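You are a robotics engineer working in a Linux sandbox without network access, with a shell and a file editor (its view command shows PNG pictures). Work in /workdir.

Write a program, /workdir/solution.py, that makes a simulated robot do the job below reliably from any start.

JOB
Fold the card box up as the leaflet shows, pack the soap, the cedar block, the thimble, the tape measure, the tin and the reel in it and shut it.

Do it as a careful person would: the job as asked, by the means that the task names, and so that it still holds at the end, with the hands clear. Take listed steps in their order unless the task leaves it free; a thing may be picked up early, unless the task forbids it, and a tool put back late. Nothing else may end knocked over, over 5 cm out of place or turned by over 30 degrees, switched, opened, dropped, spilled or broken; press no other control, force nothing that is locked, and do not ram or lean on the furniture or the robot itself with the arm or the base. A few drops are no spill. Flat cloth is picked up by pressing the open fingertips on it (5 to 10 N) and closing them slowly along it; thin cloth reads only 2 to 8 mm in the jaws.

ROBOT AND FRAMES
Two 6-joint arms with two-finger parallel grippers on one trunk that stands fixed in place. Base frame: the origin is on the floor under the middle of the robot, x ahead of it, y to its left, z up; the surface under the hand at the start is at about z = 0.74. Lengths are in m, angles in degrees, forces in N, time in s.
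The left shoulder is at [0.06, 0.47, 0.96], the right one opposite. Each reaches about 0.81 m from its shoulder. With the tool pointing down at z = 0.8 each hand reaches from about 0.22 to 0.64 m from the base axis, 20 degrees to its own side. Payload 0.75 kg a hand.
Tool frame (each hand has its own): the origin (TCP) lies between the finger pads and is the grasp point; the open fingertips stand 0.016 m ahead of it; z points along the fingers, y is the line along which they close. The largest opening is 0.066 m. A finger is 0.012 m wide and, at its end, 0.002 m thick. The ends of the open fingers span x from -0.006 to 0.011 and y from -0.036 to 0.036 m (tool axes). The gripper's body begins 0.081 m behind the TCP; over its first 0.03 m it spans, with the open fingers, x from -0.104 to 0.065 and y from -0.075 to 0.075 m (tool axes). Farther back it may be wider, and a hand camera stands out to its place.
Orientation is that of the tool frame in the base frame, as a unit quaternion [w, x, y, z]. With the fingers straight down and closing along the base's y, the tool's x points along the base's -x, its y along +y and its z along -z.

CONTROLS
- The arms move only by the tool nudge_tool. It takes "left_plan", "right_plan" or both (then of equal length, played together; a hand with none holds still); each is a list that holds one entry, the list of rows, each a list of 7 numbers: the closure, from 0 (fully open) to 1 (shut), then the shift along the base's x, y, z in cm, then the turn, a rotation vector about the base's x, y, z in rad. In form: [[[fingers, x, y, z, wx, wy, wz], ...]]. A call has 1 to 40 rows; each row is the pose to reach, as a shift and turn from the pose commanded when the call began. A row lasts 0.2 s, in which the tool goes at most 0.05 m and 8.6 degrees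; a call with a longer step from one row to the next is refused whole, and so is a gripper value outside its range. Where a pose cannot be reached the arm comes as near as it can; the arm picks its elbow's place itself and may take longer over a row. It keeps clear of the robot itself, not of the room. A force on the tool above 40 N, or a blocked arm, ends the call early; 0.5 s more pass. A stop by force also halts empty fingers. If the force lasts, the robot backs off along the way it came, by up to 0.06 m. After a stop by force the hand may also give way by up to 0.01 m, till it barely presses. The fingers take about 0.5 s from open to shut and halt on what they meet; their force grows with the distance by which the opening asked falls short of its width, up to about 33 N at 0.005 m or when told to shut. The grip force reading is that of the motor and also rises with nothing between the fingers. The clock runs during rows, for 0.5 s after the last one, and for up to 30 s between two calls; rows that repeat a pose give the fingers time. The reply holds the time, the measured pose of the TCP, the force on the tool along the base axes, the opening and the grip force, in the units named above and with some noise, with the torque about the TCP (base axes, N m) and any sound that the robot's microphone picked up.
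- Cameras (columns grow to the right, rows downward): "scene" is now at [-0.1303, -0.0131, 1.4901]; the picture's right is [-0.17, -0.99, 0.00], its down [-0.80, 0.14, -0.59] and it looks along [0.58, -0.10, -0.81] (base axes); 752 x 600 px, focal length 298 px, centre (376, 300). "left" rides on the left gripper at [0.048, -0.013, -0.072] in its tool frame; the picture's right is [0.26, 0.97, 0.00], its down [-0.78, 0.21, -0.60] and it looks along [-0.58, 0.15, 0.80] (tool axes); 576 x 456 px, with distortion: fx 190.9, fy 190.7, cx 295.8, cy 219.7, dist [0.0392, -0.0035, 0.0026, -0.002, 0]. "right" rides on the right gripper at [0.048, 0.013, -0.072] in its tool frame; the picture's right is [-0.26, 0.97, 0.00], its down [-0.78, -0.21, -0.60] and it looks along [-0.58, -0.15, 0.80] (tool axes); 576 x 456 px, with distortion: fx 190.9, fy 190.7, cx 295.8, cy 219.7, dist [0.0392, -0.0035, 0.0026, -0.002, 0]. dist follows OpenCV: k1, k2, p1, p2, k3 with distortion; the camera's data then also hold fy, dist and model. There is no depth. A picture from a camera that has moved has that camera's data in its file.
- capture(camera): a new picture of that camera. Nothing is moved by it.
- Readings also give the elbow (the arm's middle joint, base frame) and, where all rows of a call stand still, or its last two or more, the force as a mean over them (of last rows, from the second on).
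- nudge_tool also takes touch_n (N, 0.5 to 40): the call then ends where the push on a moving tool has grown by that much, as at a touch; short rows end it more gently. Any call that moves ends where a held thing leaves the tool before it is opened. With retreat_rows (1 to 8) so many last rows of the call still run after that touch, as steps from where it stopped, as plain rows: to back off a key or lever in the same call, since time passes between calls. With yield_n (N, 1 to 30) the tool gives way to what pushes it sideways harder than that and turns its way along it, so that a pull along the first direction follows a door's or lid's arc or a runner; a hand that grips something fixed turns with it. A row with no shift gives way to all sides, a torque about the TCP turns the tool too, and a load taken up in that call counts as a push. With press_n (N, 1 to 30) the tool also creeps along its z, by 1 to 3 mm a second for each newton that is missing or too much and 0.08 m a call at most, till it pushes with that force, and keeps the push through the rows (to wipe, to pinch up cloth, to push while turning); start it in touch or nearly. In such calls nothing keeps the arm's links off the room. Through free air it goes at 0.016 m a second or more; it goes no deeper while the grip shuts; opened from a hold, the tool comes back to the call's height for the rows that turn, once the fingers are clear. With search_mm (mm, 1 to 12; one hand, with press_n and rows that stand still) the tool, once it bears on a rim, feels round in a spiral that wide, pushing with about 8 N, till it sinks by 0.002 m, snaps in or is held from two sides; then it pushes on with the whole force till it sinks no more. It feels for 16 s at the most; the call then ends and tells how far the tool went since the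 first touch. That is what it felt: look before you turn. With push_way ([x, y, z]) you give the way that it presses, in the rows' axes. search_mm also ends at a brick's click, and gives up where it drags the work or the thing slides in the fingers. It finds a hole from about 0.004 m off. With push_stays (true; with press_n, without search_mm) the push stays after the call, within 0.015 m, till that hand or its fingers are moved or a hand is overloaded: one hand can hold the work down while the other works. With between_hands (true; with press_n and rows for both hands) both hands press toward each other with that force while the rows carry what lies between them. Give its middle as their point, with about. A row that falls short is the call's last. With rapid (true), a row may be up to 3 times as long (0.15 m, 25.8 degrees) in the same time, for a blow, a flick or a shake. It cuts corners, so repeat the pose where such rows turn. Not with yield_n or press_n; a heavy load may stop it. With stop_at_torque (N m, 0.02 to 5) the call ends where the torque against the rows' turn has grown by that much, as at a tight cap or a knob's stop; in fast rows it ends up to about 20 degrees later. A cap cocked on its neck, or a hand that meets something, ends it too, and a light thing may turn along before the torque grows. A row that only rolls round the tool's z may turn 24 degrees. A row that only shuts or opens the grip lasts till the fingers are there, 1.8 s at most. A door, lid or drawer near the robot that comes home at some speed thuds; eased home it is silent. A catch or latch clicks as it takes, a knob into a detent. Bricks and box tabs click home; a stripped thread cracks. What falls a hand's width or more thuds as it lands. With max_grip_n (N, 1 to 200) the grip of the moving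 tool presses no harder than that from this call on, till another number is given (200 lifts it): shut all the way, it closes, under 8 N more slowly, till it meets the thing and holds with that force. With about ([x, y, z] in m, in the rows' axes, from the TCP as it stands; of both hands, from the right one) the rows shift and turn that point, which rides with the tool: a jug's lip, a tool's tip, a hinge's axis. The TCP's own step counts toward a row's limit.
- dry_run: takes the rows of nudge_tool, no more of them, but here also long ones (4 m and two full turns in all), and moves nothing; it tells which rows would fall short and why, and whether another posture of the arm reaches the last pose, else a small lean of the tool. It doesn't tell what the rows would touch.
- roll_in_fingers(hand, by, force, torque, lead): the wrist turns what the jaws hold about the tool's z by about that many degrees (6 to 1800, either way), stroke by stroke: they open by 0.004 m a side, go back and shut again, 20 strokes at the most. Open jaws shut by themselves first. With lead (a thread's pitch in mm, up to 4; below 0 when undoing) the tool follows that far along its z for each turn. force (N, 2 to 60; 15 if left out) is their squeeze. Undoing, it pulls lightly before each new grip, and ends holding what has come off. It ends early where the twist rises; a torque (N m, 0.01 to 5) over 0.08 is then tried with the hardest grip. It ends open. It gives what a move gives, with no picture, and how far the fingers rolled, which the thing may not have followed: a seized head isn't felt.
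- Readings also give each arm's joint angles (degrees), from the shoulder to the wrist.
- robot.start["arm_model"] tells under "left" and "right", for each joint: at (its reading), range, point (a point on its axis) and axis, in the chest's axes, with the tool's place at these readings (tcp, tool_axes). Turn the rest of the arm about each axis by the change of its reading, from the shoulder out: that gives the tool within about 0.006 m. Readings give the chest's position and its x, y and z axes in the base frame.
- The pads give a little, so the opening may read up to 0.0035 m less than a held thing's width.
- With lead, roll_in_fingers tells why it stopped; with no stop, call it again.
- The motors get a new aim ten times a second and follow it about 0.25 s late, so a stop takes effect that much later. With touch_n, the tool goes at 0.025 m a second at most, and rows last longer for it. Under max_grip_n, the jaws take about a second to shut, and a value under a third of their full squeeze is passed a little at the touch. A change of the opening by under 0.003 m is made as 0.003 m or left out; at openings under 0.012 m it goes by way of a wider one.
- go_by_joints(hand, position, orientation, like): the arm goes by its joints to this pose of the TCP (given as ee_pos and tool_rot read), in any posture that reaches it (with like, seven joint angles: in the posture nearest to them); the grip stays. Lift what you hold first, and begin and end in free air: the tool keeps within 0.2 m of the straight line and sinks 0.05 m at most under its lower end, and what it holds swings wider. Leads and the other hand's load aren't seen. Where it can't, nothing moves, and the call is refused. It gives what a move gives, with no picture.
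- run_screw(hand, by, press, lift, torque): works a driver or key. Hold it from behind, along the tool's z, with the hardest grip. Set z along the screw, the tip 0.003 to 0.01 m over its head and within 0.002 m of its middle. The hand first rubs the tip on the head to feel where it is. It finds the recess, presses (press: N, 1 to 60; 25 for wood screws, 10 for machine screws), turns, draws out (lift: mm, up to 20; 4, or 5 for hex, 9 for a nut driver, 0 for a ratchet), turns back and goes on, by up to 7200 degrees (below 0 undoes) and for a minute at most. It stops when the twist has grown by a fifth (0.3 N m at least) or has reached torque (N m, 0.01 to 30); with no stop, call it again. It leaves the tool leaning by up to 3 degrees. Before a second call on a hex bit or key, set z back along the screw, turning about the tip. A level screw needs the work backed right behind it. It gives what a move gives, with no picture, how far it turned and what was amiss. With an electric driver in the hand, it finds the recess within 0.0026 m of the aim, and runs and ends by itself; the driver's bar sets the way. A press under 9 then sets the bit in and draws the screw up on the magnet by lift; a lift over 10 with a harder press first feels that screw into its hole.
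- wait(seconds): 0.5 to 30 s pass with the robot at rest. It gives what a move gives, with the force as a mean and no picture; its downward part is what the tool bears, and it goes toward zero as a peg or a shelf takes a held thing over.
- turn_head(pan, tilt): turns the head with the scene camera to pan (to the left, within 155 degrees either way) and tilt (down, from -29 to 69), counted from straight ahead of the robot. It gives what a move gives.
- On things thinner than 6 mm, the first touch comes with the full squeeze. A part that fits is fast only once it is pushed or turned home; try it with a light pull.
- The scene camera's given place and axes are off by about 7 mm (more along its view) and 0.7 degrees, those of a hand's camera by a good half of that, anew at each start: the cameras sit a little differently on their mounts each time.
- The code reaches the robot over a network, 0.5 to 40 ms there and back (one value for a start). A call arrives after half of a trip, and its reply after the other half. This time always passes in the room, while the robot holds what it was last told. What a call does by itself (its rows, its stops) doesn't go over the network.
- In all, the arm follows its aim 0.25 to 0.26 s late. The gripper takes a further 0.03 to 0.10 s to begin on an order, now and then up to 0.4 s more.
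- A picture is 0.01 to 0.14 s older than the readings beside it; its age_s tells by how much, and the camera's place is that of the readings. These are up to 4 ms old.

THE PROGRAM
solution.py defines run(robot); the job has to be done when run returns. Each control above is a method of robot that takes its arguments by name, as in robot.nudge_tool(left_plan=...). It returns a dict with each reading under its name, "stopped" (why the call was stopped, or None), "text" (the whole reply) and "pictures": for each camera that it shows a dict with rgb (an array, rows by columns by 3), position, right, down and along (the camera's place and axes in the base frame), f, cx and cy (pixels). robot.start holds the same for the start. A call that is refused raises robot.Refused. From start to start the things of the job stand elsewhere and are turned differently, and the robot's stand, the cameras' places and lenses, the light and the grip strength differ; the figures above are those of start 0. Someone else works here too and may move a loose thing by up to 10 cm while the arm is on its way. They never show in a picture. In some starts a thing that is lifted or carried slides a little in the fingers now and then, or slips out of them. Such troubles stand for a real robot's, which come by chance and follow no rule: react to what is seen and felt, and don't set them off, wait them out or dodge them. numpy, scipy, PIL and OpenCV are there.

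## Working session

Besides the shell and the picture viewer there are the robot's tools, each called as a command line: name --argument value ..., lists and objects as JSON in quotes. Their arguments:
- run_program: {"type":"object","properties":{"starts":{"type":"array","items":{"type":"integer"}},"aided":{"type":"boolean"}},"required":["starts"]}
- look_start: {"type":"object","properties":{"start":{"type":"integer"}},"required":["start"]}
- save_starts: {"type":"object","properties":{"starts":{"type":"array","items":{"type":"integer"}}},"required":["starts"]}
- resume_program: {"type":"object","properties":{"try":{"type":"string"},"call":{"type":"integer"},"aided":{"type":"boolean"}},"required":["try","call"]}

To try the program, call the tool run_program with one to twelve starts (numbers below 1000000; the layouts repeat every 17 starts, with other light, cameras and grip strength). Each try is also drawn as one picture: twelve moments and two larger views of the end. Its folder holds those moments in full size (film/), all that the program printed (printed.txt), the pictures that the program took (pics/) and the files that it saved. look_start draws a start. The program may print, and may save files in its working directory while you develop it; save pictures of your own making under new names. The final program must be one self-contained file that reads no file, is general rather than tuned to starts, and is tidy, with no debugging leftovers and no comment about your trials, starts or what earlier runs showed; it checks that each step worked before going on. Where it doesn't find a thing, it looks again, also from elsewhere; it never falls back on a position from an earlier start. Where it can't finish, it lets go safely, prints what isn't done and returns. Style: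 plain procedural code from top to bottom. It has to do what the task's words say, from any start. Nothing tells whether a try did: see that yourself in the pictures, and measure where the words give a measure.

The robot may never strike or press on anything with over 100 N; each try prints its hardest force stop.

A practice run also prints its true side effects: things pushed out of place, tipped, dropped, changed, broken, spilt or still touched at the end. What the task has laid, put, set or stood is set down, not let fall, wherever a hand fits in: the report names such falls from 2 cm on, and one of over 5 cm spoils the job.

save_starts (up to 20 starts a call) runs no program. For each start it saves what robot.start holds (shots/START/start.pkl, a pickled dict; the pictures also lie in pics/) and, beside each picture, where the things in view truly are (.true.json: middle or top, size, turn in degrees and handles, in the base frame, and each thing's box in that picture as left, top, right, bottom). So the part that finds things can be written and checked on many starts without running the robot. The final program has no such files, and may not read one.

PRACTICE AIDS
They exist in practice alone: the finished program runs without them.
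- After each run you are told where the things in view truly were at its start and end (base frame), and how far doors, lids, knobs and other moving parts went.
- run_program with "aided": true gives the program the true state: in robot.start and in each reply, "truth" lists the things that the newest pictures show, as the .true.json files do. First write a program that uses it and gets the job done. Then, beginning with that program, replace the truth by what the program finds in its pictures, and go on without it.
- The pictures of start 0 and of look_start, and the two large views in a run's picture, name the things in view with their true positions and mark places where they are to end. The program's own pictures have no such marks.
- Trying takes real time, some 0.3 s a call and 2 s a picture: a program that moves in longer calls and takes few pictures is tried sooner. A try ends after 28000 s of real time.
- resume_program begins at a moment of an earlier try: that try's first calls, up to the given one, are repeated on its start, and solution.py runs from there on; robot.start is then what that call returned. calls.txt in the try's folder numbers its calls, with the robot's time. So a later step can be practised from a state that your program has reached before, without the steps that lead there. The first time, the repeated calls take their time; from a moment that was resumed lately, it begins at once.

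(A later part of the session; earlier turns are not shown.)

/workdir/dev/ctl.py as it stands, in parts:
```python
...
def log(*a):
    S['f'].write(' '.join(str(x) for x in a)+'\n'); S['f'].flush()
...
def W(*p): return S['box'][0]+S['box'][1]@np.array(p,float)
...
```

View /workdir/dev/v.png

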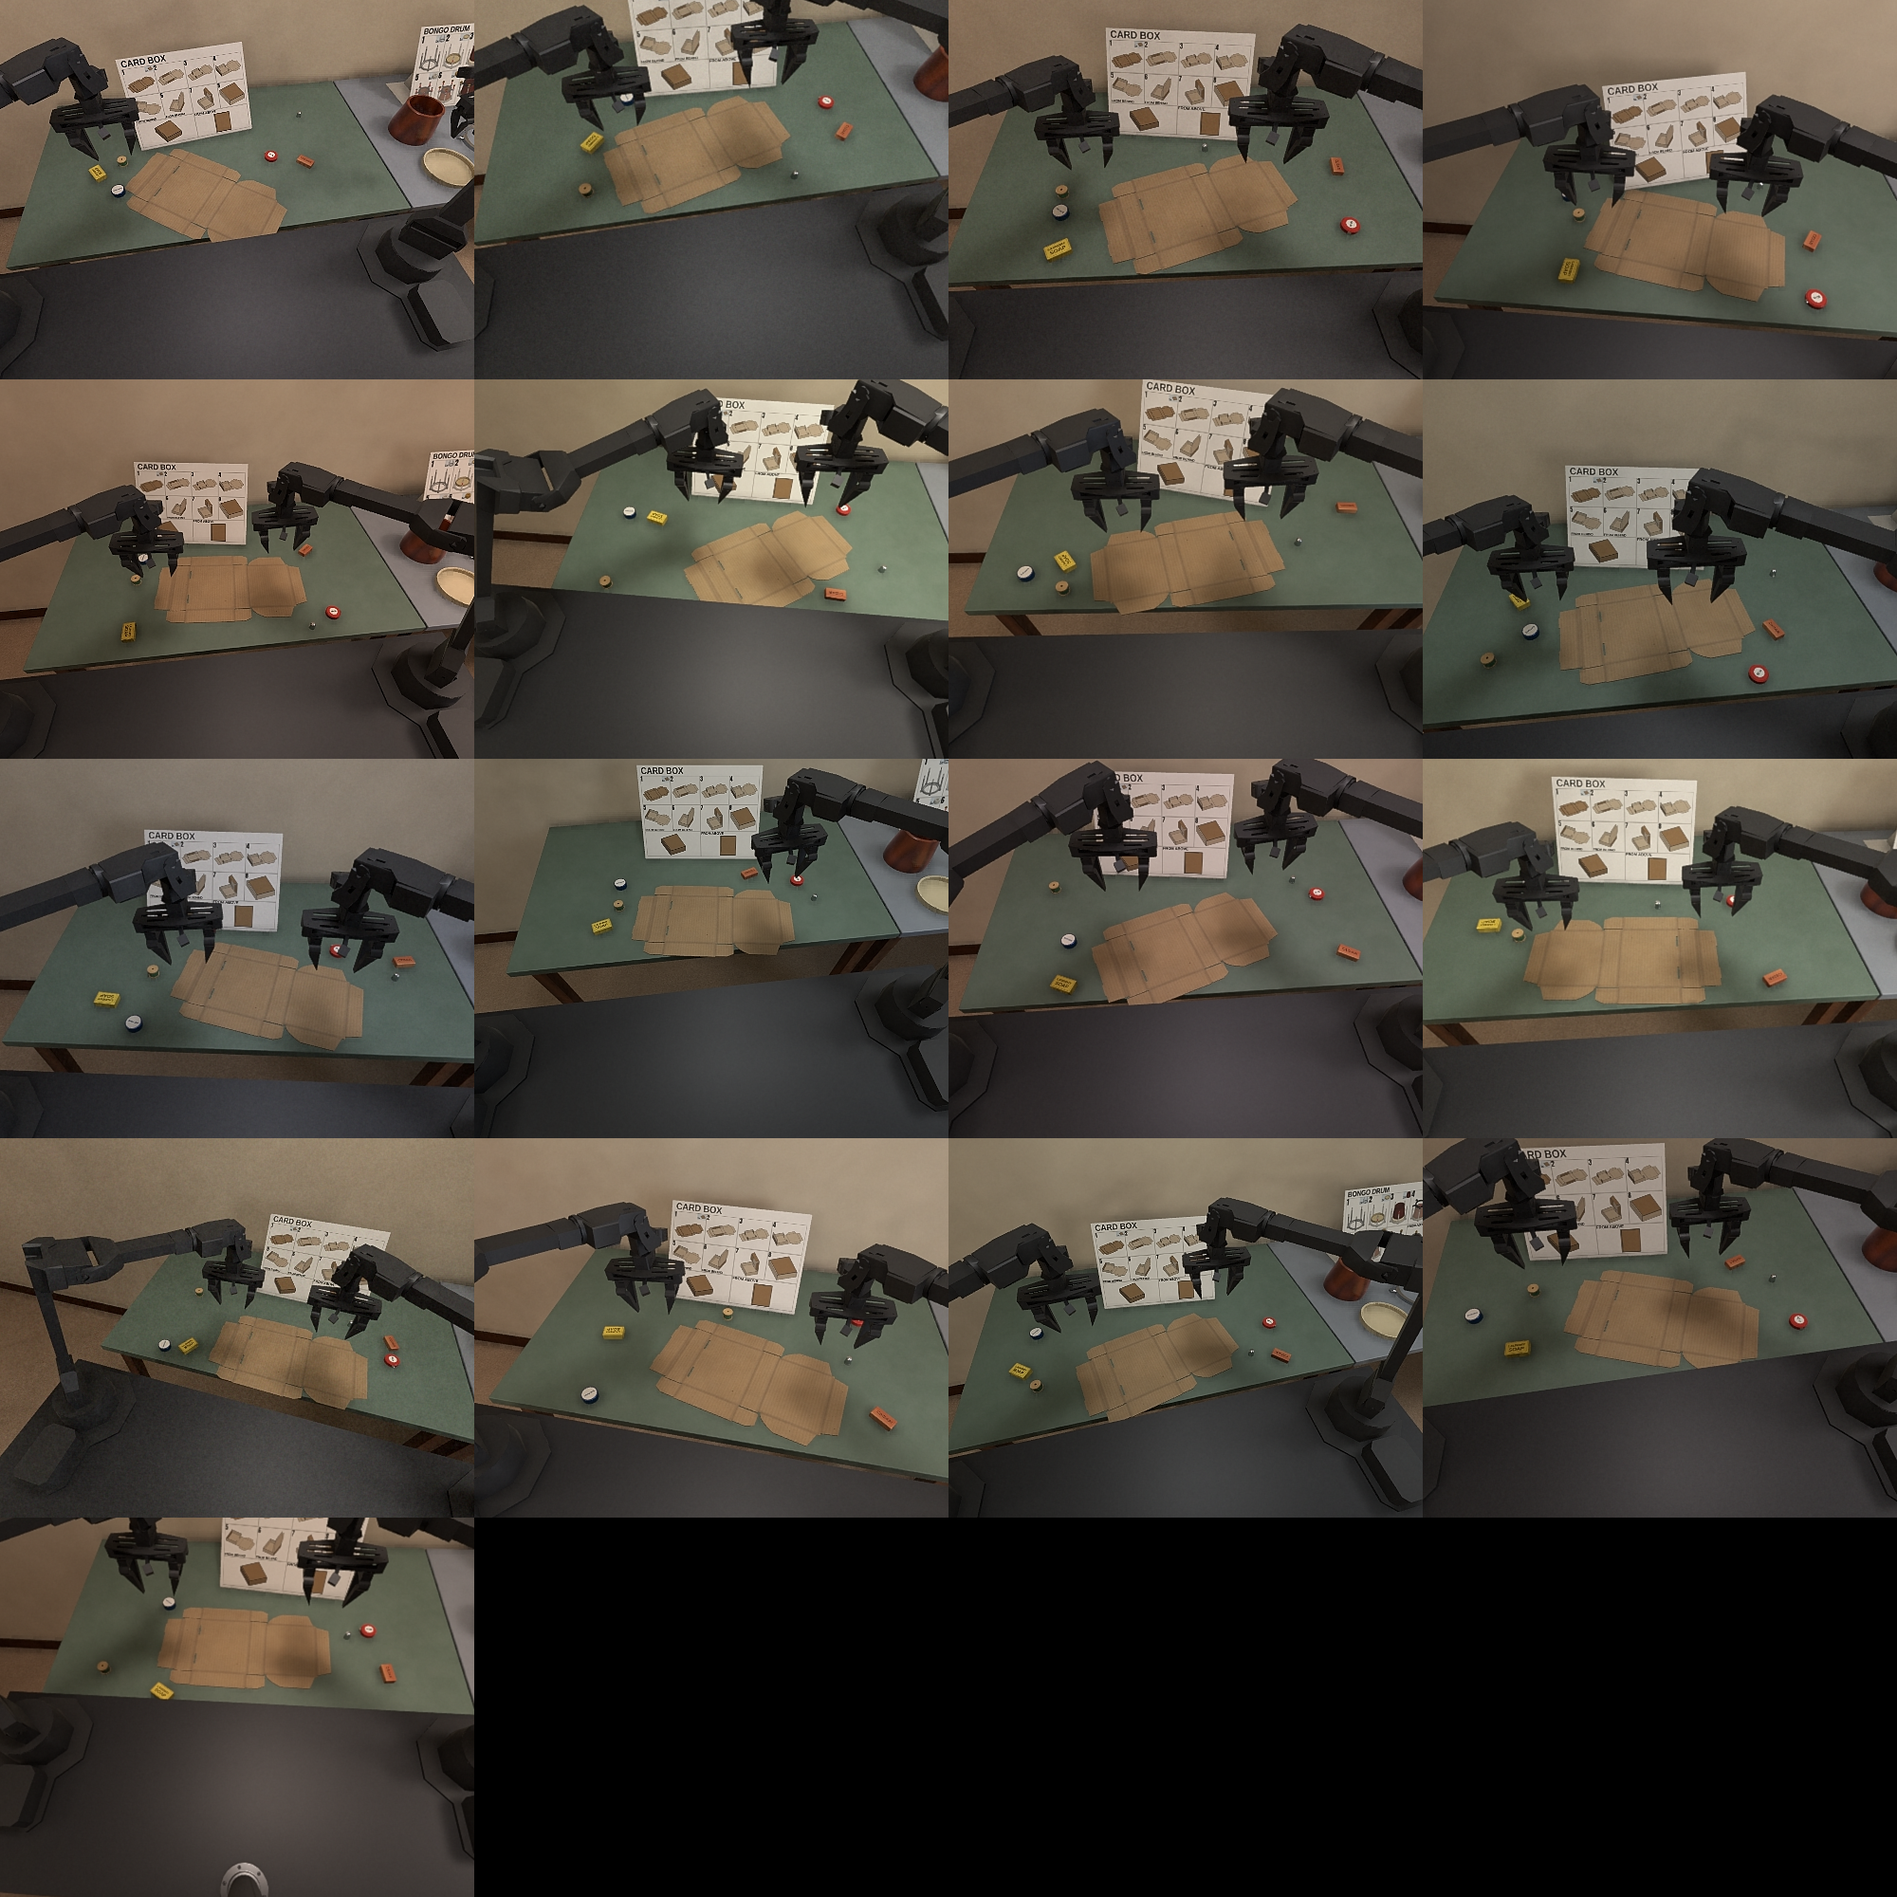

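```bash
cd /workdir && python3 -c "
import json
for t in json.load(open('/workdir/shots/0/pics/000_scene.true.json'))['things']: print(t)
" | cut -c1-260; cat > /tmp/a.py <<'E'
import json,pickle,numpy as np,cv2
rows=[]
for i in range(17):
    s=pickle.load(open(f'shots/{i}/start.pkl','rb')); p=s['pictures']['scene']
    T={}
    for c in('scene','left','right'):
        T.update({t['name']:t for t in json.load(open(f'shots/{i}/pics/000_{c}.true.json'))['things']})
    b=T['card box']
    print(i,'box',np.round(b['centre'][:2],2),round(b['yaw']),'|',' '.join('%s %.2f,%.2f'%(n[:4],*t['centre'][:2]) for n,t in T.items() if n in('soap','tin','reel','cedar block','thimble','tape measure') or 'leaf' in n))
    r=.002;X,Y=np.meshgrid(np.arange(0.9,0.1,-r),np.arange(.7,-.7,-r),indexing='ij'); P=np.stack([X,Y,0*X+.74],-1)-p['position']
    z=P@p['along']; u=p['cx']+p['f']*(P@p['right'])/z; v=p['cy']+p['f']*(P@p['down'])/z
    im=cv2.remap(p['rgb'],u.astype('f'),v.astype('f'),1)
    for x in(.2,.3,.6,.7): cv2.line(im,(0,int((.9-x)/r)),(700,int((.9-x)/r)),(255,255,0),1)
    for y in(-.3,0,.3): cv2.line(im,(int((.7-y)/r),0),(int((.7-y)/r),400),(255,255,0),1)
    cv2.putText(im,str(i),(5,25),0,1,(255,255,255),2); rows.append(cv2.resize(im,(490,280),interpolation=cv2.INTER_AREA))
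rows+=[0*rows[0]]*3
cv2.imwrite('dev/v.png',np.vstack([np.hstack(rows[k:k+4]) for k in range(0,20,4)])[...,::-1])
E
python3 /tmp/a.py
```

```text
{'name': 'card box', 'centre': [0.425, 0.047, 0.741], 'size': [0.193, 0.163, 0.003], 'yaw': 144.0, 'tilt': 0, 'foot_top_z': [0.74, 0.743], 'box': [282, 270, 360, 334]}
{'name': 'soap', 'centre': [0.531, 0.334, 0.75], 'size': [0.058, 0.036, 0.02], 'yaw': 32.0, 'tilt': 0, 'foot_top_z': [0.74, 0.76], 'box': [220, 274, 239, 293]}
{'name': 'card box inside', 'top': [0.424, 0.046, 0.743], 'size': [0.166, 0.126], 'yaw': 144.0}
{'name': 'cedar block', 'centre': [0.473, -0.372, 0.749], 'size': [0.056, 0.03, 0.018], 'yaw': -135.0, 'tilt': 0, 'foot_top_z': [0.74, 0.758], 'box': [438, 263, 458, 278]}
{'name': 'thimble', 'centre': [0.721, -0.424, 0.751], 'size': [0.019, 0.019, 0.023], 'yaw': 57.0, 'tilt': 0, 'foot_top_z': [0.74, 0.763], 'box': [438, 217, 444, 224]}
{'name': 'tape measure', 'centre': [0.518, -0.258, 0.748], 'size': [0.05, 0.046, 0.017], 'yaw': 41.0, 'tilt': 0, 'foot_top_z': [0.74, 0.757], 'box': [405, 259, 419, 271]}
{'name': 'tin', 'centre': [0.446, 0.262, 0.749], 'size': [0.042, 0.042, 0.019], 'yaw': 106.0, 'tilt': 0, 'foot_top_z': [0.74, 0.759], 'box': [243, 294, 259, 309]}
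{'name': 'reel', 'centre': [0.571, 0.256, 0.752], 'size': [0.03, 0.03, 0.024], 'yaw': 67.0, 'tilt': 0, 'foot_top_z': [0.74, 0.764], 'box': [250, 265, 261, 276]}
{'name': 'drum head', 'centre': [0.368, -0.855, 0.749], 'size': [0.17, 0.17, 0.019], 'yaw': -90.0, 'tilt': 0, 'foot_top_z': [0.74, 0.759], 'box': [570, 256, 629, 299]}
{'name': 'card box right side', 'centre': [0.328, 0.118, 0.741], 'moves': 'turns', 'axis': [0.59, 0.81, 0.0], 'pivot': [0.347, 0.104, 0.741], 'now': 0.0, 'shut_open': [90.0, 0.0], 'box': [273, 313, 327, 347]}
{'name': 'drum shell', 'centre': [0.565, -0.82, 0.802], 'size': [0.155, 0.155, 0.125], 'yaw': -90.0, 'tilt': 0, 'foot_top_z': [0.74, 0.865], 'box': [535, 200, 596, 254]}
{'name': 'card box right front ear', 'centre': [0.392, 0.205, 0.741], 'handles': [[0.408, 0.221, 0.741]], 'moves': 'turns', 'axis': [0.81, -0.59, 0.0], 'pivot': [0.374, 0.182, 0.741], 'now': -0.0, 'shut_open': [90.0, 0.0], 'box': [259, 306, 282, 324]}
{'name': 'card box right back ear', 'centre': [0.266, 0.034, 0.741], 'handles': [[0.257, 0.015, 0.741]], 'moves': 'turns', 'axis': [-0.81, 0.59, 0.0], 'pivot': [0.281, 0.056, 0.741], 'now': 0.0, 'shut_open': [90.0, 0.0], 'box': [319, 335, 343, 352]}
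{'name': 'card box front wall', 'centre': [0.488, 0.132, 0.741], 'moves': 'turns', 'axis': [0.81, -0.59, 0.0], 'pivot': [0.473, 0.113, 0.741], 'now': -0.0, 'shut_open': [90.0, 0.0], 'box': [269, 265, 318, 313]}
{'name': 'card box wall top', 'centre': [0.504, 0.154, 0.741], 'moves': 'turns', 'axis': [0.81, -0.59, 0.0], 'pivot': [0.502, 0.151, 0.741], 'now': -0.0, 'shut_open': [90.0, 0.0], 'box': [268, 265, 305, 306]}
{'name': 'card box inner wall', 'centre': [0.52, 0.176, 0.741], 'handles': [[0.529, 0.188, 0.741]], 'moves': 'turns', 'axis': [0.81, -0.59, 0.0], 'pivot': [0.506, 0.157, 0.741], 'now': -0.0, 'shut_open': [90.0, 0.0], 'box': [258, 261, 304, 305]}
0 box [0.42 0.05] 144 | soap 0.53,0.33 ceda 0.47,-0.37 thim 0.72,-0.42 tape 0.52,-0.26 tin 0.45,0.26 reel 0.57,0.26
1 box [ 0.42 -0.01] -164 | soap 0.49,0.22 ceda 0.42,-0.49 thim 0.30,-0.31 tape 0.54,-0.48 tin 0.65,0.12 reel 0.34,0.23
2 box [ 0.41 -0.  ] -163 | soap 0.31,0.28 ceda 0.54,-0.47 thim 0.64,-0.10 tape 0.34,-0.44 tin 0.42,0.29 reel 0.48,0.30
3 box [0.46 0.04] 170 | soap 0.33,0.25 ceda 0.47,-0.36 thim 0.67,-0.25 tape 0.30,-0.33 tin 0.58,0.31 reel 0.50,0.27
4 box [0.48 0.01] 175 | soap 0.32,0.27 ceda 0.61,-0.36 thim 0.28,-0.29 tape 0.32,-0.37 tin 0.63,0.26 reel 0.52,0.27
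5 box [ 0.34 -0.08] -148 | soap 0.50,0.24 ceda 0.27,-0.31 thim 0.37,-0.46 tape 0.60,-0.38 tin 0.52,0.33 reel 0.25,0.34
6 box [ 0.45 -0.07] 12 | soap 0.43,0.32 ceda 0.62,-0.49 thim 0.49,-0.32 tape 0.70,-0.36 tin 0.39,0.41 reel 0.34,0.31
7 box [0.45 0.01] -174 | soap 0.57,0.32 ceda 0.40,-0.36 thim 0.61,-0.43 tape 0.28,-0.29 tin 0.46,0.27 reel 0.38,0.35
8 box [0.48 0.01] 166 | soap 0.41,0.37 ceda 0.58,-0.46 thim 0.53,-0.42 tape 0.62,-0.27 tin 0.34,0.28 reel 0.52,0.27
9 box [ 0.48 -0.01] 171 | soap 0.47,0.28 ceda 0.65,-0.23 thim 0.51,-0.42 tape 0.60,-0.39 tin 0.65,0.23 reel 0.55,0.23
10 box [0.38 0.03] -161 | soap 0.29,0.29 ceda 0.33,-0.47 thim 0.62,-0.39 tape 0.55,-0.45 tin 0.43,0.29 reel 0.64,0.37
11 box [ 0.44 -0.03] -3 | soap 0.57,0.42 ceda 0.35,-0.34 thim 0.63,-0.06 tape 0.63,-0.29 tin 0.74,0.34 reel 0.53,0.33
12 box [0.42 0.08] 178 | soap 0.36,0.34 ceda 0.57,-0.32 thim 0.62,-0.19 tape 0.49,-0.32 tin 0.34,0.42 reel 0.63,0.41
13 box [0.45 0.08] 166 | soap 0.51,0.41 ceda 0.36,-0.33 thim 0.53,-0.26 tape 0.70,-0.30 tin 0.29,0.39 reel 0.64,0.09
14 box [0.38 0.02] -167 | soap 0.44,0.38 ceda 0.31,-0.43 thim 0.35,-0.34 tape 0.45,-0.45 tin 0.59,0.35 reel 0.38,0.33
15 box [ 0.4  -0.03] 161 | soap 0.34,0.28 ceda 0.55,-0.34 thim 0.47,-0.43 tape 0.31,-0.45 tin 0.46,0.41 reel 0.53,0.25
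16 box [0.41 0.1 ] 179 | soap 0.24,0.25 ceda 0.33,-0.38 thim 0.47,-0.28 tape 0.49,-0.34 tin 0.56,0.28 reel 0.31,0.43
```

View /workdir/dev/v.png

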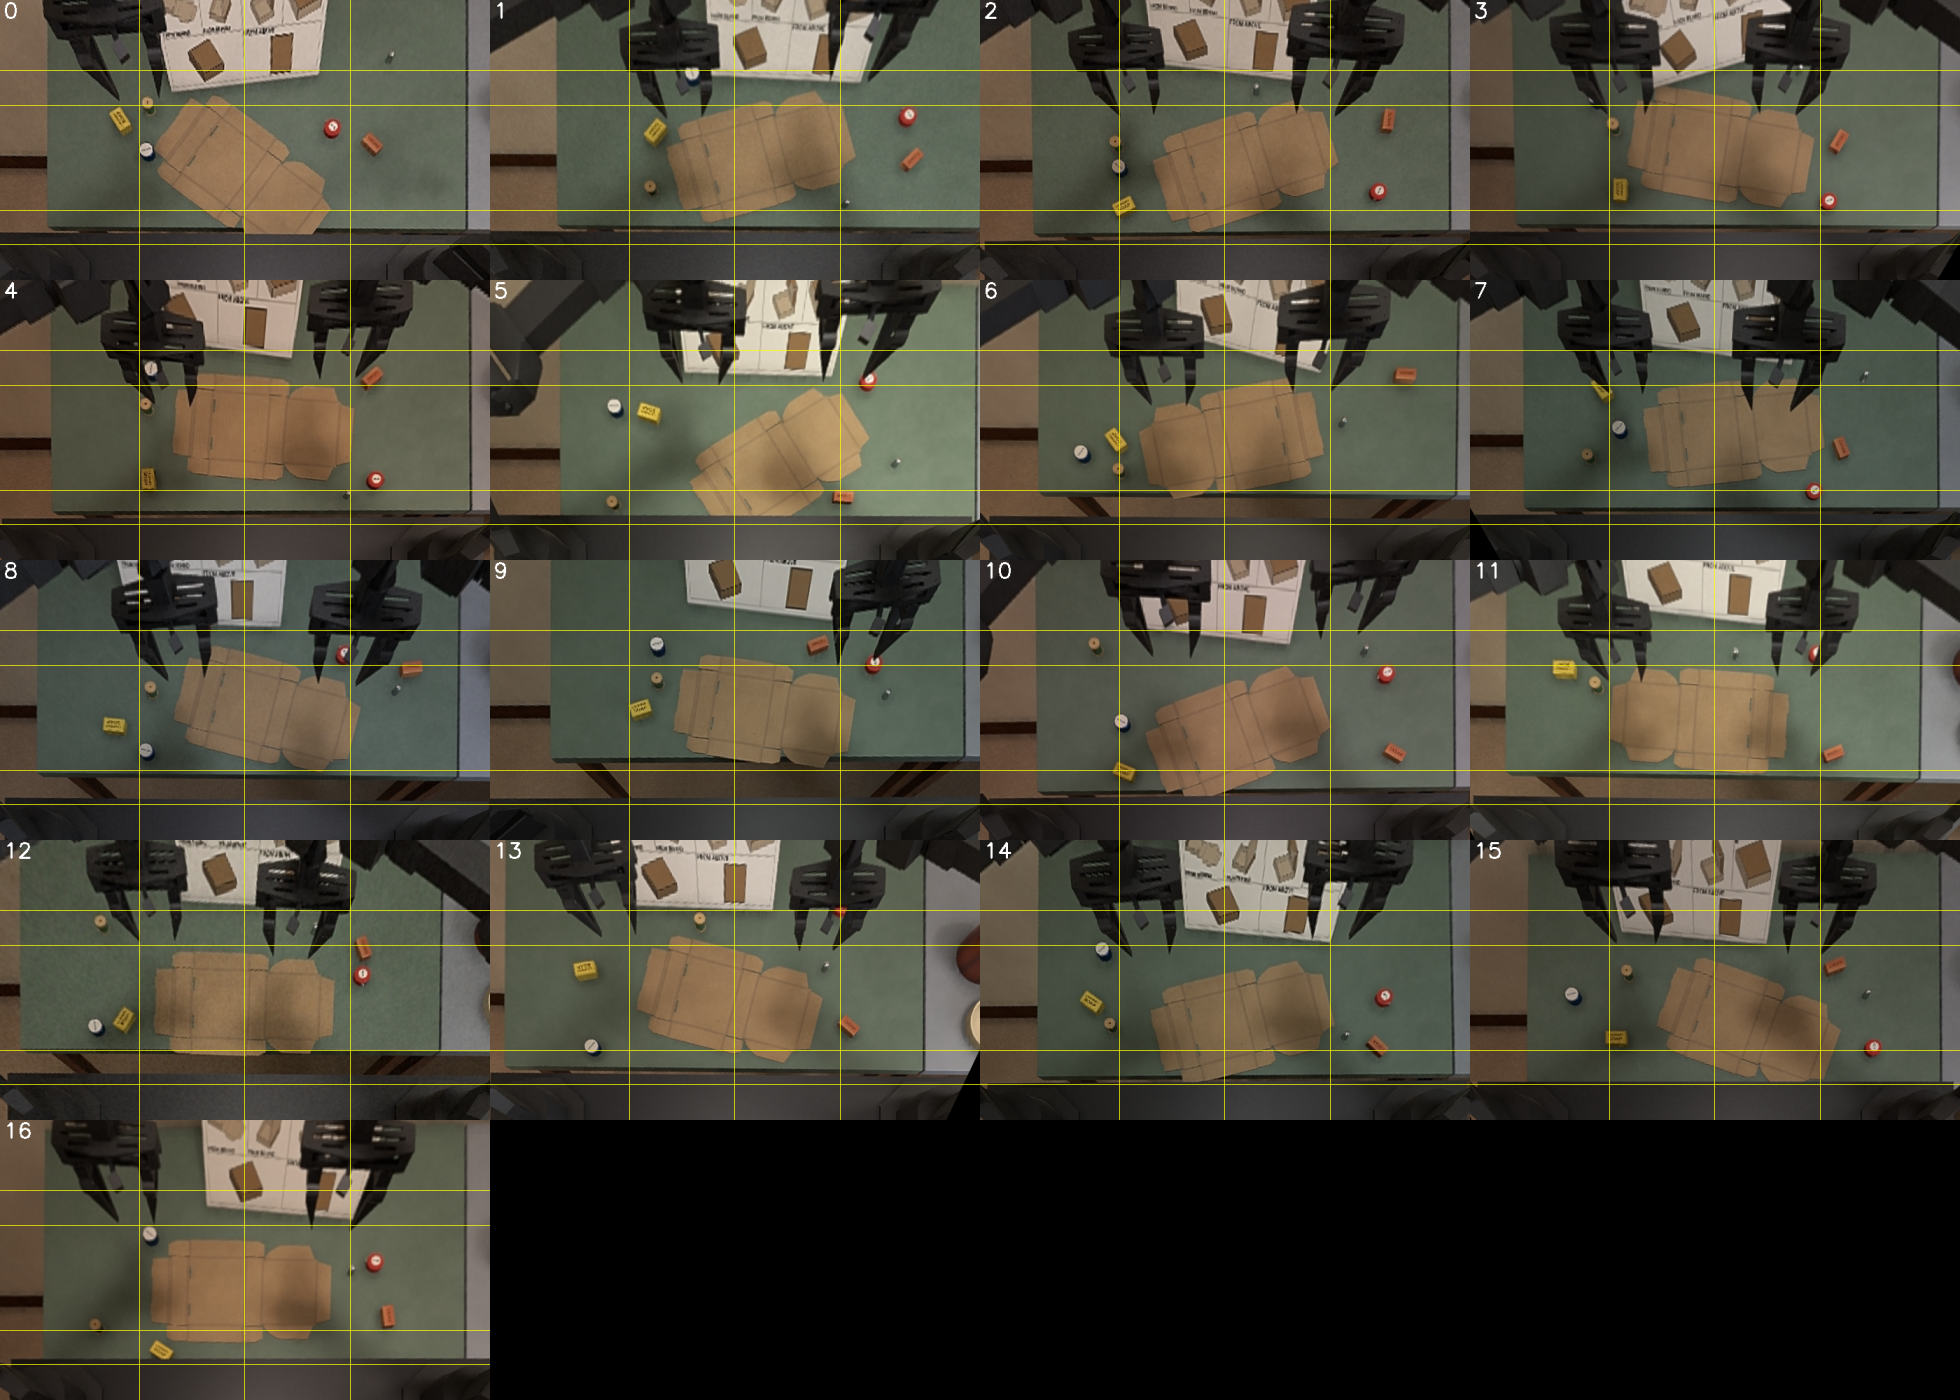

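```bash
cd /workdir && python3 - <<'E'
import pickle,glob
for r in('032','043','049','050','059','063'):
    f=glob.glob(f'runs/{r}*/log.pkl')
    if not f: continue
    L=pickle.load(open(f[0],'rb')); print(r,len(L),' '.join(f"{e['n']}{e['cam'][0]}:{e['tag'][:6]}" for e in L if e['cam']=='scene'))
E
du -sh runs; df -h /workdir | tail -1
```

```text
032 66 3s:start 21s:slid 60s:near s 64s:dragge 114s:far si 123s: 134s:near 148s:far 159s: 171s:near 184s:far
043 52 202s:start 206s: 214s:clampe 220s: 241s:front  274s:squeez 285s:done 291s:
049 20 300s:start 310s: 320s:carrie 326s:tipped 337s:lid up 342s:
050 34 321s:carrie 328s:tipped 339s:lid up 347s: 360s:wing 363s:wing 366s:wing 372s:near w 386s:wing 389s:wing 392s:wing 398s:far wi
059 91 476s: 492s:wing 495s:wing 498s:wing 501s:wing 504s:wing 508s:far wi 515s: 526s:wing 529s:wing 532s:wing 535s:wing 538s:wing 542s:near w 551s: 564s:flap 567s:flap 570s:flap 576s:flap b 585s:raised 588s:flap 591s:flap 594s:flap 597s:flap 600s:flap 604s:flap f 610s: 619s:braced 634s:shut 638s:shut 642s:shut 646s:shut 650s:shut 654s:shut 658s:shut
063 37 610s: 617s:braced 628s:shut 663s:shut 668s:end
2.4G	runs
/dev/vda        252G  3.8G   78G   5% /
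```

```bash
cd /workdir && cat > dev/pw.py <<'E'
import sys,glob,pickle,numpy as np
from PIL import Image, ImageDraw
# pw.py cols scale run:n ...
cols=int(sys.argv[1]); sc=float(sys.argv[2]); E=[]; C={}
for a in sys.argv[3:]:
    r,n=a.split(':')
    if r not in C: C[r]=pickle.load(open(glob.glob(f'/workdir/runs/{r}*/log.pkl')[0],'rb'))
    E.append(min(C[r],key=lambda e:abs(e['n']-int(n))))
w,h=int(576*sc),int(456*sc); W=Image.new('RGB',(w*cols,h*((len(E)+cols-1)//cols)))
for j,e in enumerate(E):
    im=Image.fromarray(e['pic']['rgb'])
    if e['cam']=='scene': im=im.crop((210,190,450,380))
    im=im.resize((w,h),Image.LANCZOS).point(lambda v:255*(v/255)**0.75); ImageDraw.Draw(im).text((3,3),f"{e['n']} {e['cam']} {e['tag']}",fill=(255,255,0)); W.paste(im,(w*(j%cols),h*(j//cols)))
W.save('/workdir/dev/v.png')
E
python3 dev/pw.py 3 1 043:202 043:203 043:204 043:241 043:242 043:243 059:604 059:605 059:606
```

```text
(no output)
```

View /workdir/dev/v.png

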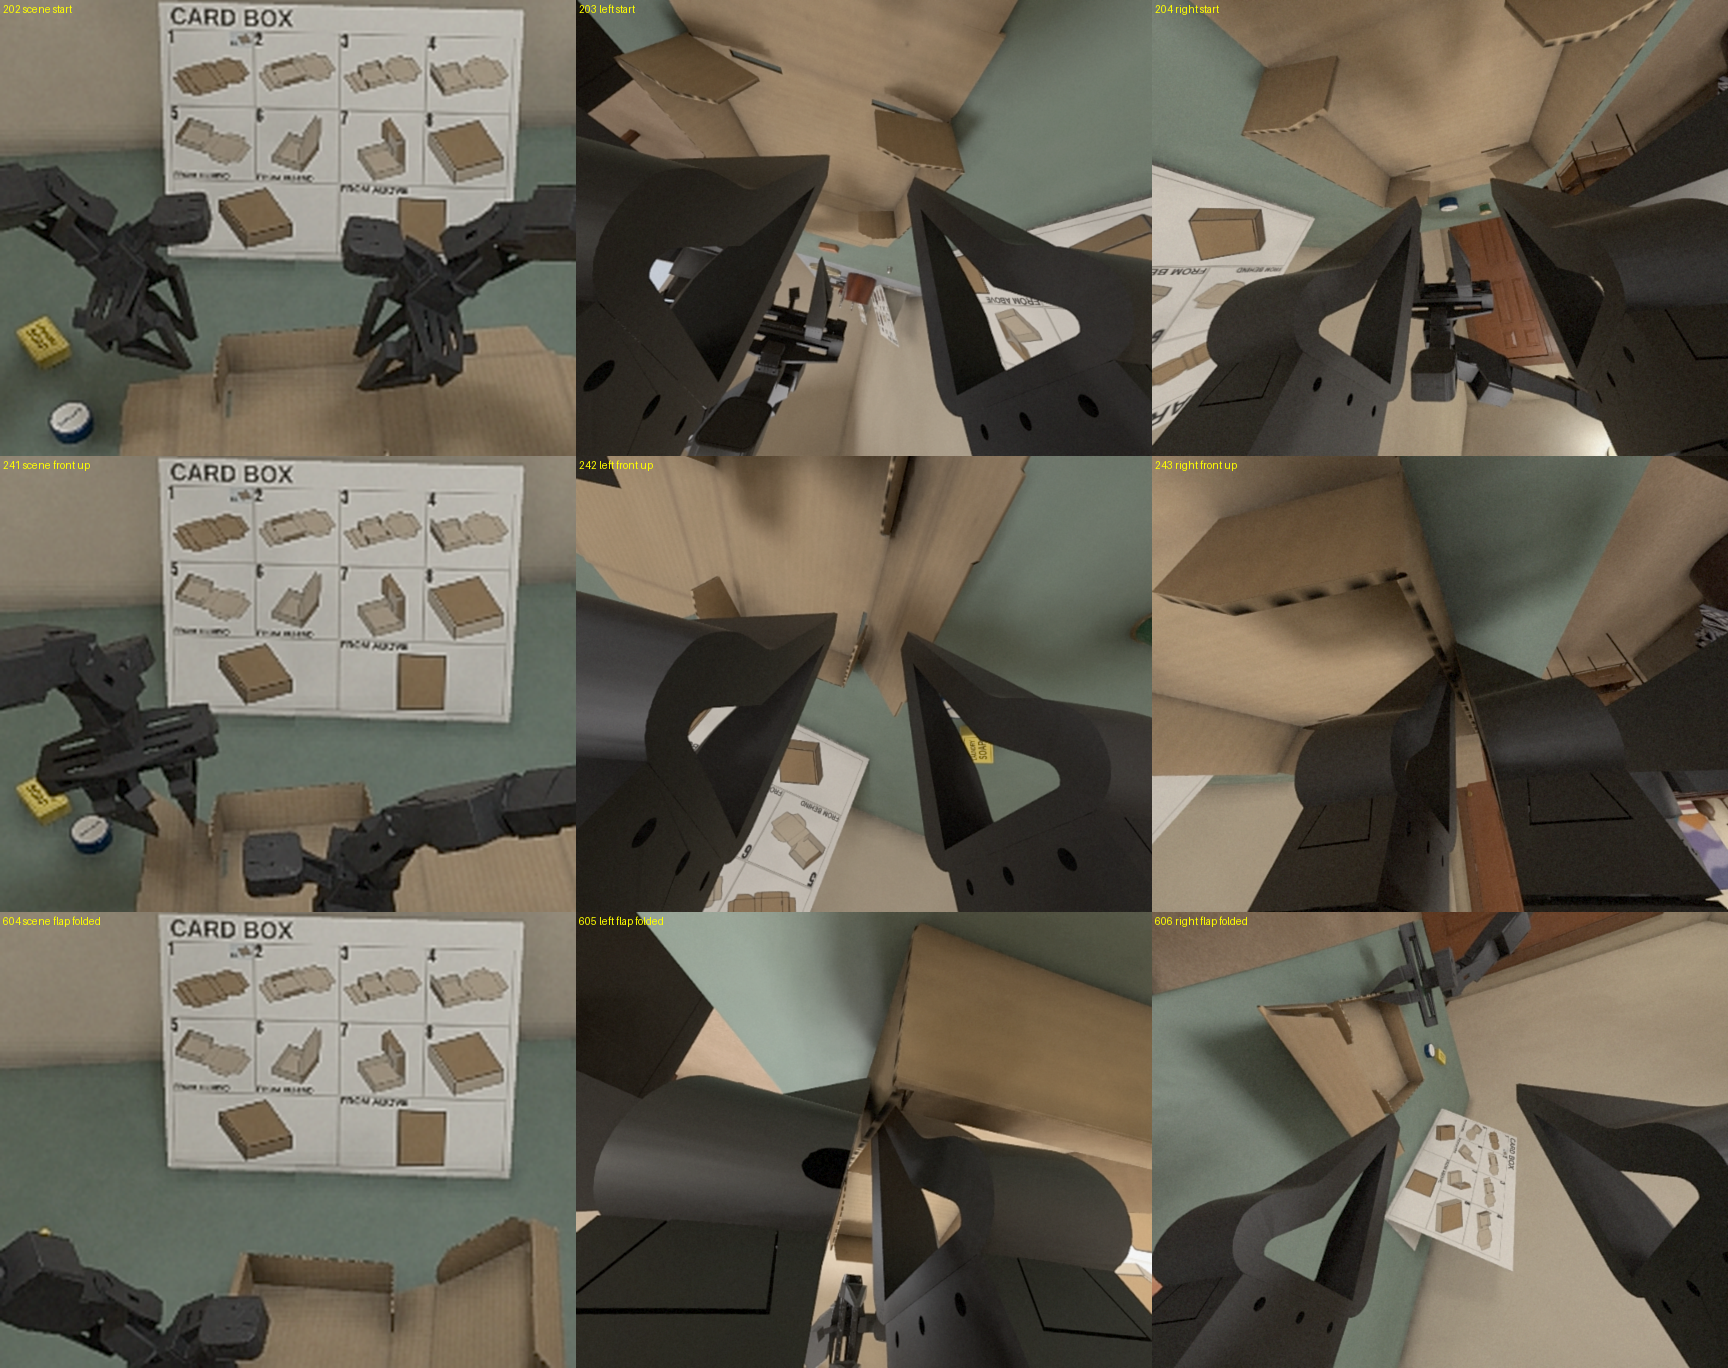

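```bash
cd /workdir && cat runs/*/log.txt | grep -E '^STOP|^   !' | sed -E 's/[0-9]+(\.[0-9]+)?/N/g' | cut -c1-230 | sort | uniq -c | sort -rn | head -24; python3 - <<'E'
import json,pickle,numpy as np,cv2
np.set_printoptions(precision=2,suppress=True,linewidth=200)
for i in range(17):
    s=pickle.load(open(f'shots/{i}/start.pkl','rb')); p=s['pictures']['scene']
    T={t['name']:t for t in json.load(open(f'shots/{i}/pics/000_scene.true.json'))['things']}
    L=np.log(cv2.GaussianBlur(p['rgb'].astype('f'),(0,0),1)+4); F=np.dstack([L[...,1],L[...,0]-L[...,1],L[...,2]-L[...,1]])
    def at(P):
        P=np.array(P)-p['position']; z=P@p['along']; return F[(p['cy']+p['f']*(P@p['down'])/z).astype(int),(p['cx']+p['f']*(P@p['right'])/z).astype(int)]
    g=np.random.default_rng(0); b=T['card box']
    c=at(b['centre']+g.uniform(-.07,.07,(500,3))*[1,1,0]); t=at([.45,0,.74]+g.uniform(-1,1,(3000,3))*[.12,.5,0]); t=t[(t[:,1]<np.percentile(t[:,1],45))]
    r=at([.1,0,.83]+g.uniform(-1,1,(500,3))*[.04,.2,0])
    mt=np.median(t,0); print(i,b['foot_top_z'],'table',mt,'card',np.median(c,0)-mt,c.std(0),'robot',np.median(r,0)-mt,s['chest position'] if 'chest position' in s else '')
print(s.keys())
E
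```

```text
     60    ! N stops so far: N, the hardest at N N
      6 STOP N stopped in row N (right hand): the force on the tool passed its limit at N N (the readings are from after the stop); the commanded pose is now the measured one
      6    ! N stopped in row N (right hand): the force on the tool passed its limit at N N (the readings are from after the stop); the commanded pose is now the measured one
      5 STOP N stopped in row N (left hand): the force on the tool passed its limit at N N (the readings are from after the stop); the commanded pose is now the measured one
      5    ! N stopped in row N (left hand): the force on the tool passed its limit at N N (the readings are from after the stop); the commanded pose is now the measured one
      5    ! N left hand out of reach, approached as far as the arm can: row N (row N: the arm would meet the robot's body; short by N m and N degrees)
      4 STOP N stopped in row N (left hand): the held thing left the tool; the commanded pose is now the measured one
      4    ! N stopped in row N (left hand): the held thing left the tool; the commanded pose is now the measured one
      4    ! N left hand out of reach, approached as far as the arm can: row N (row N: the arm can't take that pose from this posture; short by N m and N degrees)
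      3 STOP N stopped in row N (right hand): the held thing left the tool; the commanded pose is now the measured one
      3    ! N stopped in row N (right hand): the held thing left the tool; the commanded pose is now the measured one
      3    ! N left hand out of reach, approached as far as the arm can: row N (row N: the arm would meet the other arm; short by N m and N degrees)
      2    ! N right hand out of reach, approached as far as the arm can: row N (row N: joint N at its end (N is at the shoulder); short by N m and N degrees)
      2    ! N left hand out of reach, approached as far as the arm can: row N (row N: joint N at its end (N is at the shoulder); short by N m and N degrees)
      1 STOP N stopped in row N (left hand): the arm was blocked (hand on the other arm); the commanded pose is now the measured one
      1    ! N stopped in row N (left hand): the arm was blocked (hand on the other arm); the commanded pose is now the measured one
      1    ! N right hand out of reach, approached as far as the arm can: row N (row N: the arm can't take that pose from this posture; short by N m and N degrees)
      1    ! N heard: click, click
0 [0.74, 0.743] table [ 4.64 -0.07 -0.14] card [ 0.18  0.3  -0.16] [0.02 0.01 0.01] robot [-0.41  0.13  0.15] [0.0, -0.0001, 0.9599]
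1 [0.74, 0.743] table [ 4.58 -0.1  -0.17] card [ 0.25  0.3  -0.14] [0.04 0.01 0.01] robot [-0.32  0.12  0.16] [0.0, -0.0, 0.9601]
2 [0.74, 0.743] table [ 4.5  -0.06 -0.17] card [ 0.23  0.3  -0.15] [0.03 0.01 0.01] robot [-0.35  0.12  0.16] [-0.0001, -0.0, 0.96]
3 [0.74, 0.743] table [ 4.42 -0.07 -0.15] card [ 0.27  0.31 -0.15] [0.04 0.   0.01] robot [-0.22  0.12  0.15] [0.0, 0.0001, 0.96]
4 [0.74, 0.743] table [ 4.45 -0.01 -0.21] card [ 0.27  0.31 -0.15] [0.02 0.   0.01] robot [-0.3   0.12  0.16] [-0.0, 0.0, 0.9602]
5 [0.74, 0.743] table [ 4.76 -0.1  -0.2 ] card [ 0.13  0.3  -0.16] [0.1  0.02 0.01] robot [-0.3   0.13  0.15] [-0.0, 0.0001, 0.9598]
6 [0.74, 0.743] table [ 4.6  -0.07 -0.18] card [ 0.16  0.31 -0.17] [0.07 0.   0.01] robot [-0.41  0.13  0.13] [-0.0002, 0.0001, 0.9601]
7 [0.74, 0.743] table [ 4.42 -0.13 -0.14] card [ 0.23  0.31 -0.15] [0.04 0.01 0.01] robot [-0.35  0.12  0.16] [0.0001, -0.0, 0.9602]
8 [0.74, 0.743] table [ 4.47 -0.13 -0.09] card [ 0.24  0.31 -0.15] [0.03 0.01 0.01] robot [-0.33  0.13  0.15] [-0.0, 0.0001, 0.96]
9 [0.74, 0.743] table [ 4.49 -0.14 -0.15] card [ 0.23  0.32 -0.15] [0.04 0.01 0.01] robot [-0.32  0.13  0.15] [0.0, 0.0, 0.9599]
10 [0.74, 0.743] table [ 4.51 -0.05 -0.13] card [ 0.22  0.31 -0.15] [0.07 0.01 0.01] robot [-0.32  0.13  0.16] [-0.0, 0.0001, 0.96]
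11 [0.74, 0.743] table [ 4.79 -0.1  -0.16] card [ 0.15  0.3  -0.16] [0.05 0.01 0.01] robot [-0.45  0.12  0.15] [0.0001, -0.0001, 0.9599]
12 [0.74, 0.743] table [ 4.6  -0.09 -0.17] card [ 0.17  0.31 -0.16] [0.04 0.01 0.01] robot [-0.37  0.12  0.14] [0.0001, -0.0002, 0.96]
13 [0.74, 0.743] table [ 4.66 -0.07 -0.17] card [ 0.13  0.31 -0.16] [0.03 0.   0.01] robot [-0.46  0.12  0.14] [0.0, 0.0, 0.9599]
14 [0.74, 0.743] table [ 4.52 -0.12 -0.15] card [ 0.15  0.31 -0.16] [0.03 0.   0.01] robot [-0.42  0.12  0.15] [0.0001, 0.0, 0.9601]
15 [0.74, 0.743] table [ 4.43 -0.07 -0.16] card [ 0.2   0.3  -0.16] [0.04 0.01 0.01] robot [-0.37  0.13  0.15] [0.0, 0.0, 0.9601]
16 [0.74, 0.743] table [ 4.63 -0.03 -0.2 ] card [ 0.11  0.3  -0.16] [0.05 0.01 0.01] robot [-0.42  0.13  0.14] [-0.0001, 0.0001, 0.96]
dict_keys(['stopped', 'text', 'clock', 'left_ee_pos', 'left_tool_rot', 'left_force', 'left_wrist_torque', 'left_grip_width', 'left_finger_force', 'left_joint angles', 'left_elbow', 'right_ee_pos', 'right_tool_rot', 'right_force', 'right_wrist_torque', 'right_grip_width', 'right_finger_force', 'right_joint angles', 'right_elbow', 'chest position', 'chest axes', 'head pan, tilt', 'pictures', 'arm_model'])
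```

```bash
cd /workdir && python3 dev/fing2.py 2>&1 | tail -8 | cut -c1-250; sed -n '/^def run/,$p' runs/004_start7/solution.py | cut -c1-220 | head -30; python3 - <<'E'
import pickle,numpy as np
for i in range(0,17,3):
    s=pickle.load(open(f'/workdir/shots/{i}/start.pkl','rb')); p=s['pictures']
    print(i,np.round(p['scene']['position'],2),round(p['scene']['f']),p['scene']['rgb'].shape,s['head pan, tilt'],round(p['left']['f']),p['left']['rgb'].shape,np.round(p['left']['dist'],3),'dist' in p['scene'], s['left_ee_pos'],s['right_ee_pos'])
print(p['left'].keys())
E
```

```text
5 [-0.0015  0.0082 -0.3517  0.0956  0.2093  0.4182  0.0024 -0.    ] 0.2840433796864256 0.08126965922646012
4 [-0.0015  0.0082 -0.3528  0.0963  0.209   0.4194  0.0025 -0.    ] 0.21532355093307334 0.09123562198427178
3 [-0.0015  0.0082 -0.3528  0.0963  0.209   0.4193  0.0025 -0.    ] 0.19550271506173558 0.09408251187610545
3 [-0.0015  0.0082 -0.3529  0.0963  0.209   0.4195  0.0025 -0.    ] 0.1949587193754967 0.09506522994943092
2 [-0.0015  0.0082 -0.353   0.0964  0.2085  0.4203  0.0025 -0.    ] 0.17916566984681875 0.09003809511791315
[-0.0006 -0.0003  0.0008 -0.0006 -0.0008 -0.0001] [ 0.0006 -0.0001 -0.0003 -0.0004  0.0006  0.0006] [0.0043 0.0025 0.004  0.0044 0.0026 0.0043]
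[-0.0085  0.0018  0.0029 -0.0072 -0.0035  0.0032] [ 0.0052 -0.0033 -0.0024  0.0018  0.0003 -0.0053]
[np.int64(84), np.int64(84), np.int64(84), np.int64(84), np.int64(84), np.int64(84), np.int64(84), np.int64(84), np.int64(84), np.int64(84), np.int64(84), np.int64(84), np.int64(84), np.int64(84), np.int64(84), np.int64(84), np.int64(84), np.int64(84
def run(robot):
    begin(robot)
    c=np.array(S['T']['card box']['centre'])
    for h,s in (('left',1),('right',-1)):
        home=np.array([0.33,0.42*s,0.98]); Rd=frame([0,0,-1],[-1,0,0])
        jump(h,home,Rd); status(h)
    snap('scene')
    for h,s in (('left',1),('right',-1)):
        home=np.array([0.33,0.42*s,0.98]); Rd=frame([0,0,-1],[-1,0,0])
        for p,z,x in [((.36,.10,.92),(0,0,-1),(-1,s,0)),((.36,.10,.84),(0,0,-1),(-1,s,0)),((.36,.10,.84),(0,0,-1),(-1,0,0)),((.36,.10,.84),(0,0,-1),(0,s,0)),
                      ((.42,.10,.84),(0,0,-1),(1,s,0)),((.45,.05,.82),(0,-.6*s,-1),(1,0,0)),((.50,.03,.82),(0.3,-1*s,-1),(1,0,0)),((.52,.05,.80),(0,-.6*s,-1),(0,s,0)),
                      ((.42,.05,.80),(0,-.6*s,-1),(0,s,0)),((.32,.05,.80),(0,-.6*s,-1),(0,s,0)),((.32,.0,.82),(0.3,-.6*s,-1),(-1,0,0)),((.42,-.03,.82),(0.6,-.6*s,-1),(-1,-s*.5,0)),
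                      ((.36,.10,.84),(0,0,-1),(-1,s,0))]:
            go(h,np.array(p)*[1,s,1],frame(z,x),step=0.04,turn=8,hold=2); status(h); snap(h)
        go(h,home,Rd,step=0.04,turn=8)
    end()
0 [-0.13 -0.01  1.49] 298 (600, 752, 3) [-9.7, 54.1] 191 (456, 576, 3) [ 0.039 -0.004  0.003 -0.002  0.   ] False [0.3148, 0.1628, 1.0547] [0.3182, -0.7229, 0.9816]
3 [-0.12  0.01  1.5 ] 376 (600, 752, 3) [4.4, 44.4] 191 (456, 576, 3) [ 0.039 -0.004  0.003 -0.002  0.   ] False [0.3197, 0.152, 1.0225] [0.3303, -0.1245, 1.0161]
6 [-0.13 -0.    1.49] 364 (600, 752, 3) [-1.5, 54.4] 191 (456, 576, 3) [ 0.039 -0.004  0.003 -0.002  0.   ] False [0.334, 0.1136, 0.999] [0.3228, -0.1429, 1.0348]
9 [-0.13 -0.01  1.49] 313 (600, 752, 3) [-6.6, 56.9] 191 (456, 576, 3) [ 0.039 -0.004  0.003 -0.002  0.   ] False [0.3416, 0.6985, 1.0421] [0.3549, -0.22, 1.0207]
12 [-0.13  0.02  1.5 ] 288 (600, 752, 3) [15.7, 48.9] 191 (456, 576, 3) [ 0.039 -0.004  0.003 -0.002  0.   ] False [0.3752, 0.1832, 0.9962] [0.3431, -0.0782, 1.0016]
15 [-0.13 -0.01  1.49] 356 (600, 752, 3) [-8.7, 57.3] 191 (456, 576, 3) [ 0.039 -0.004  0.003 -0.002  0.   ] False [0.3279, 0.1338, 1.0559] [0.3757, -0.1805, 0.9888]
dict_keys(['position', 'right', 'down', 'along', 'f', 'cx', 'cy', 'fy', 'dist', 'model', 'age_s', 'rgb'])
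```

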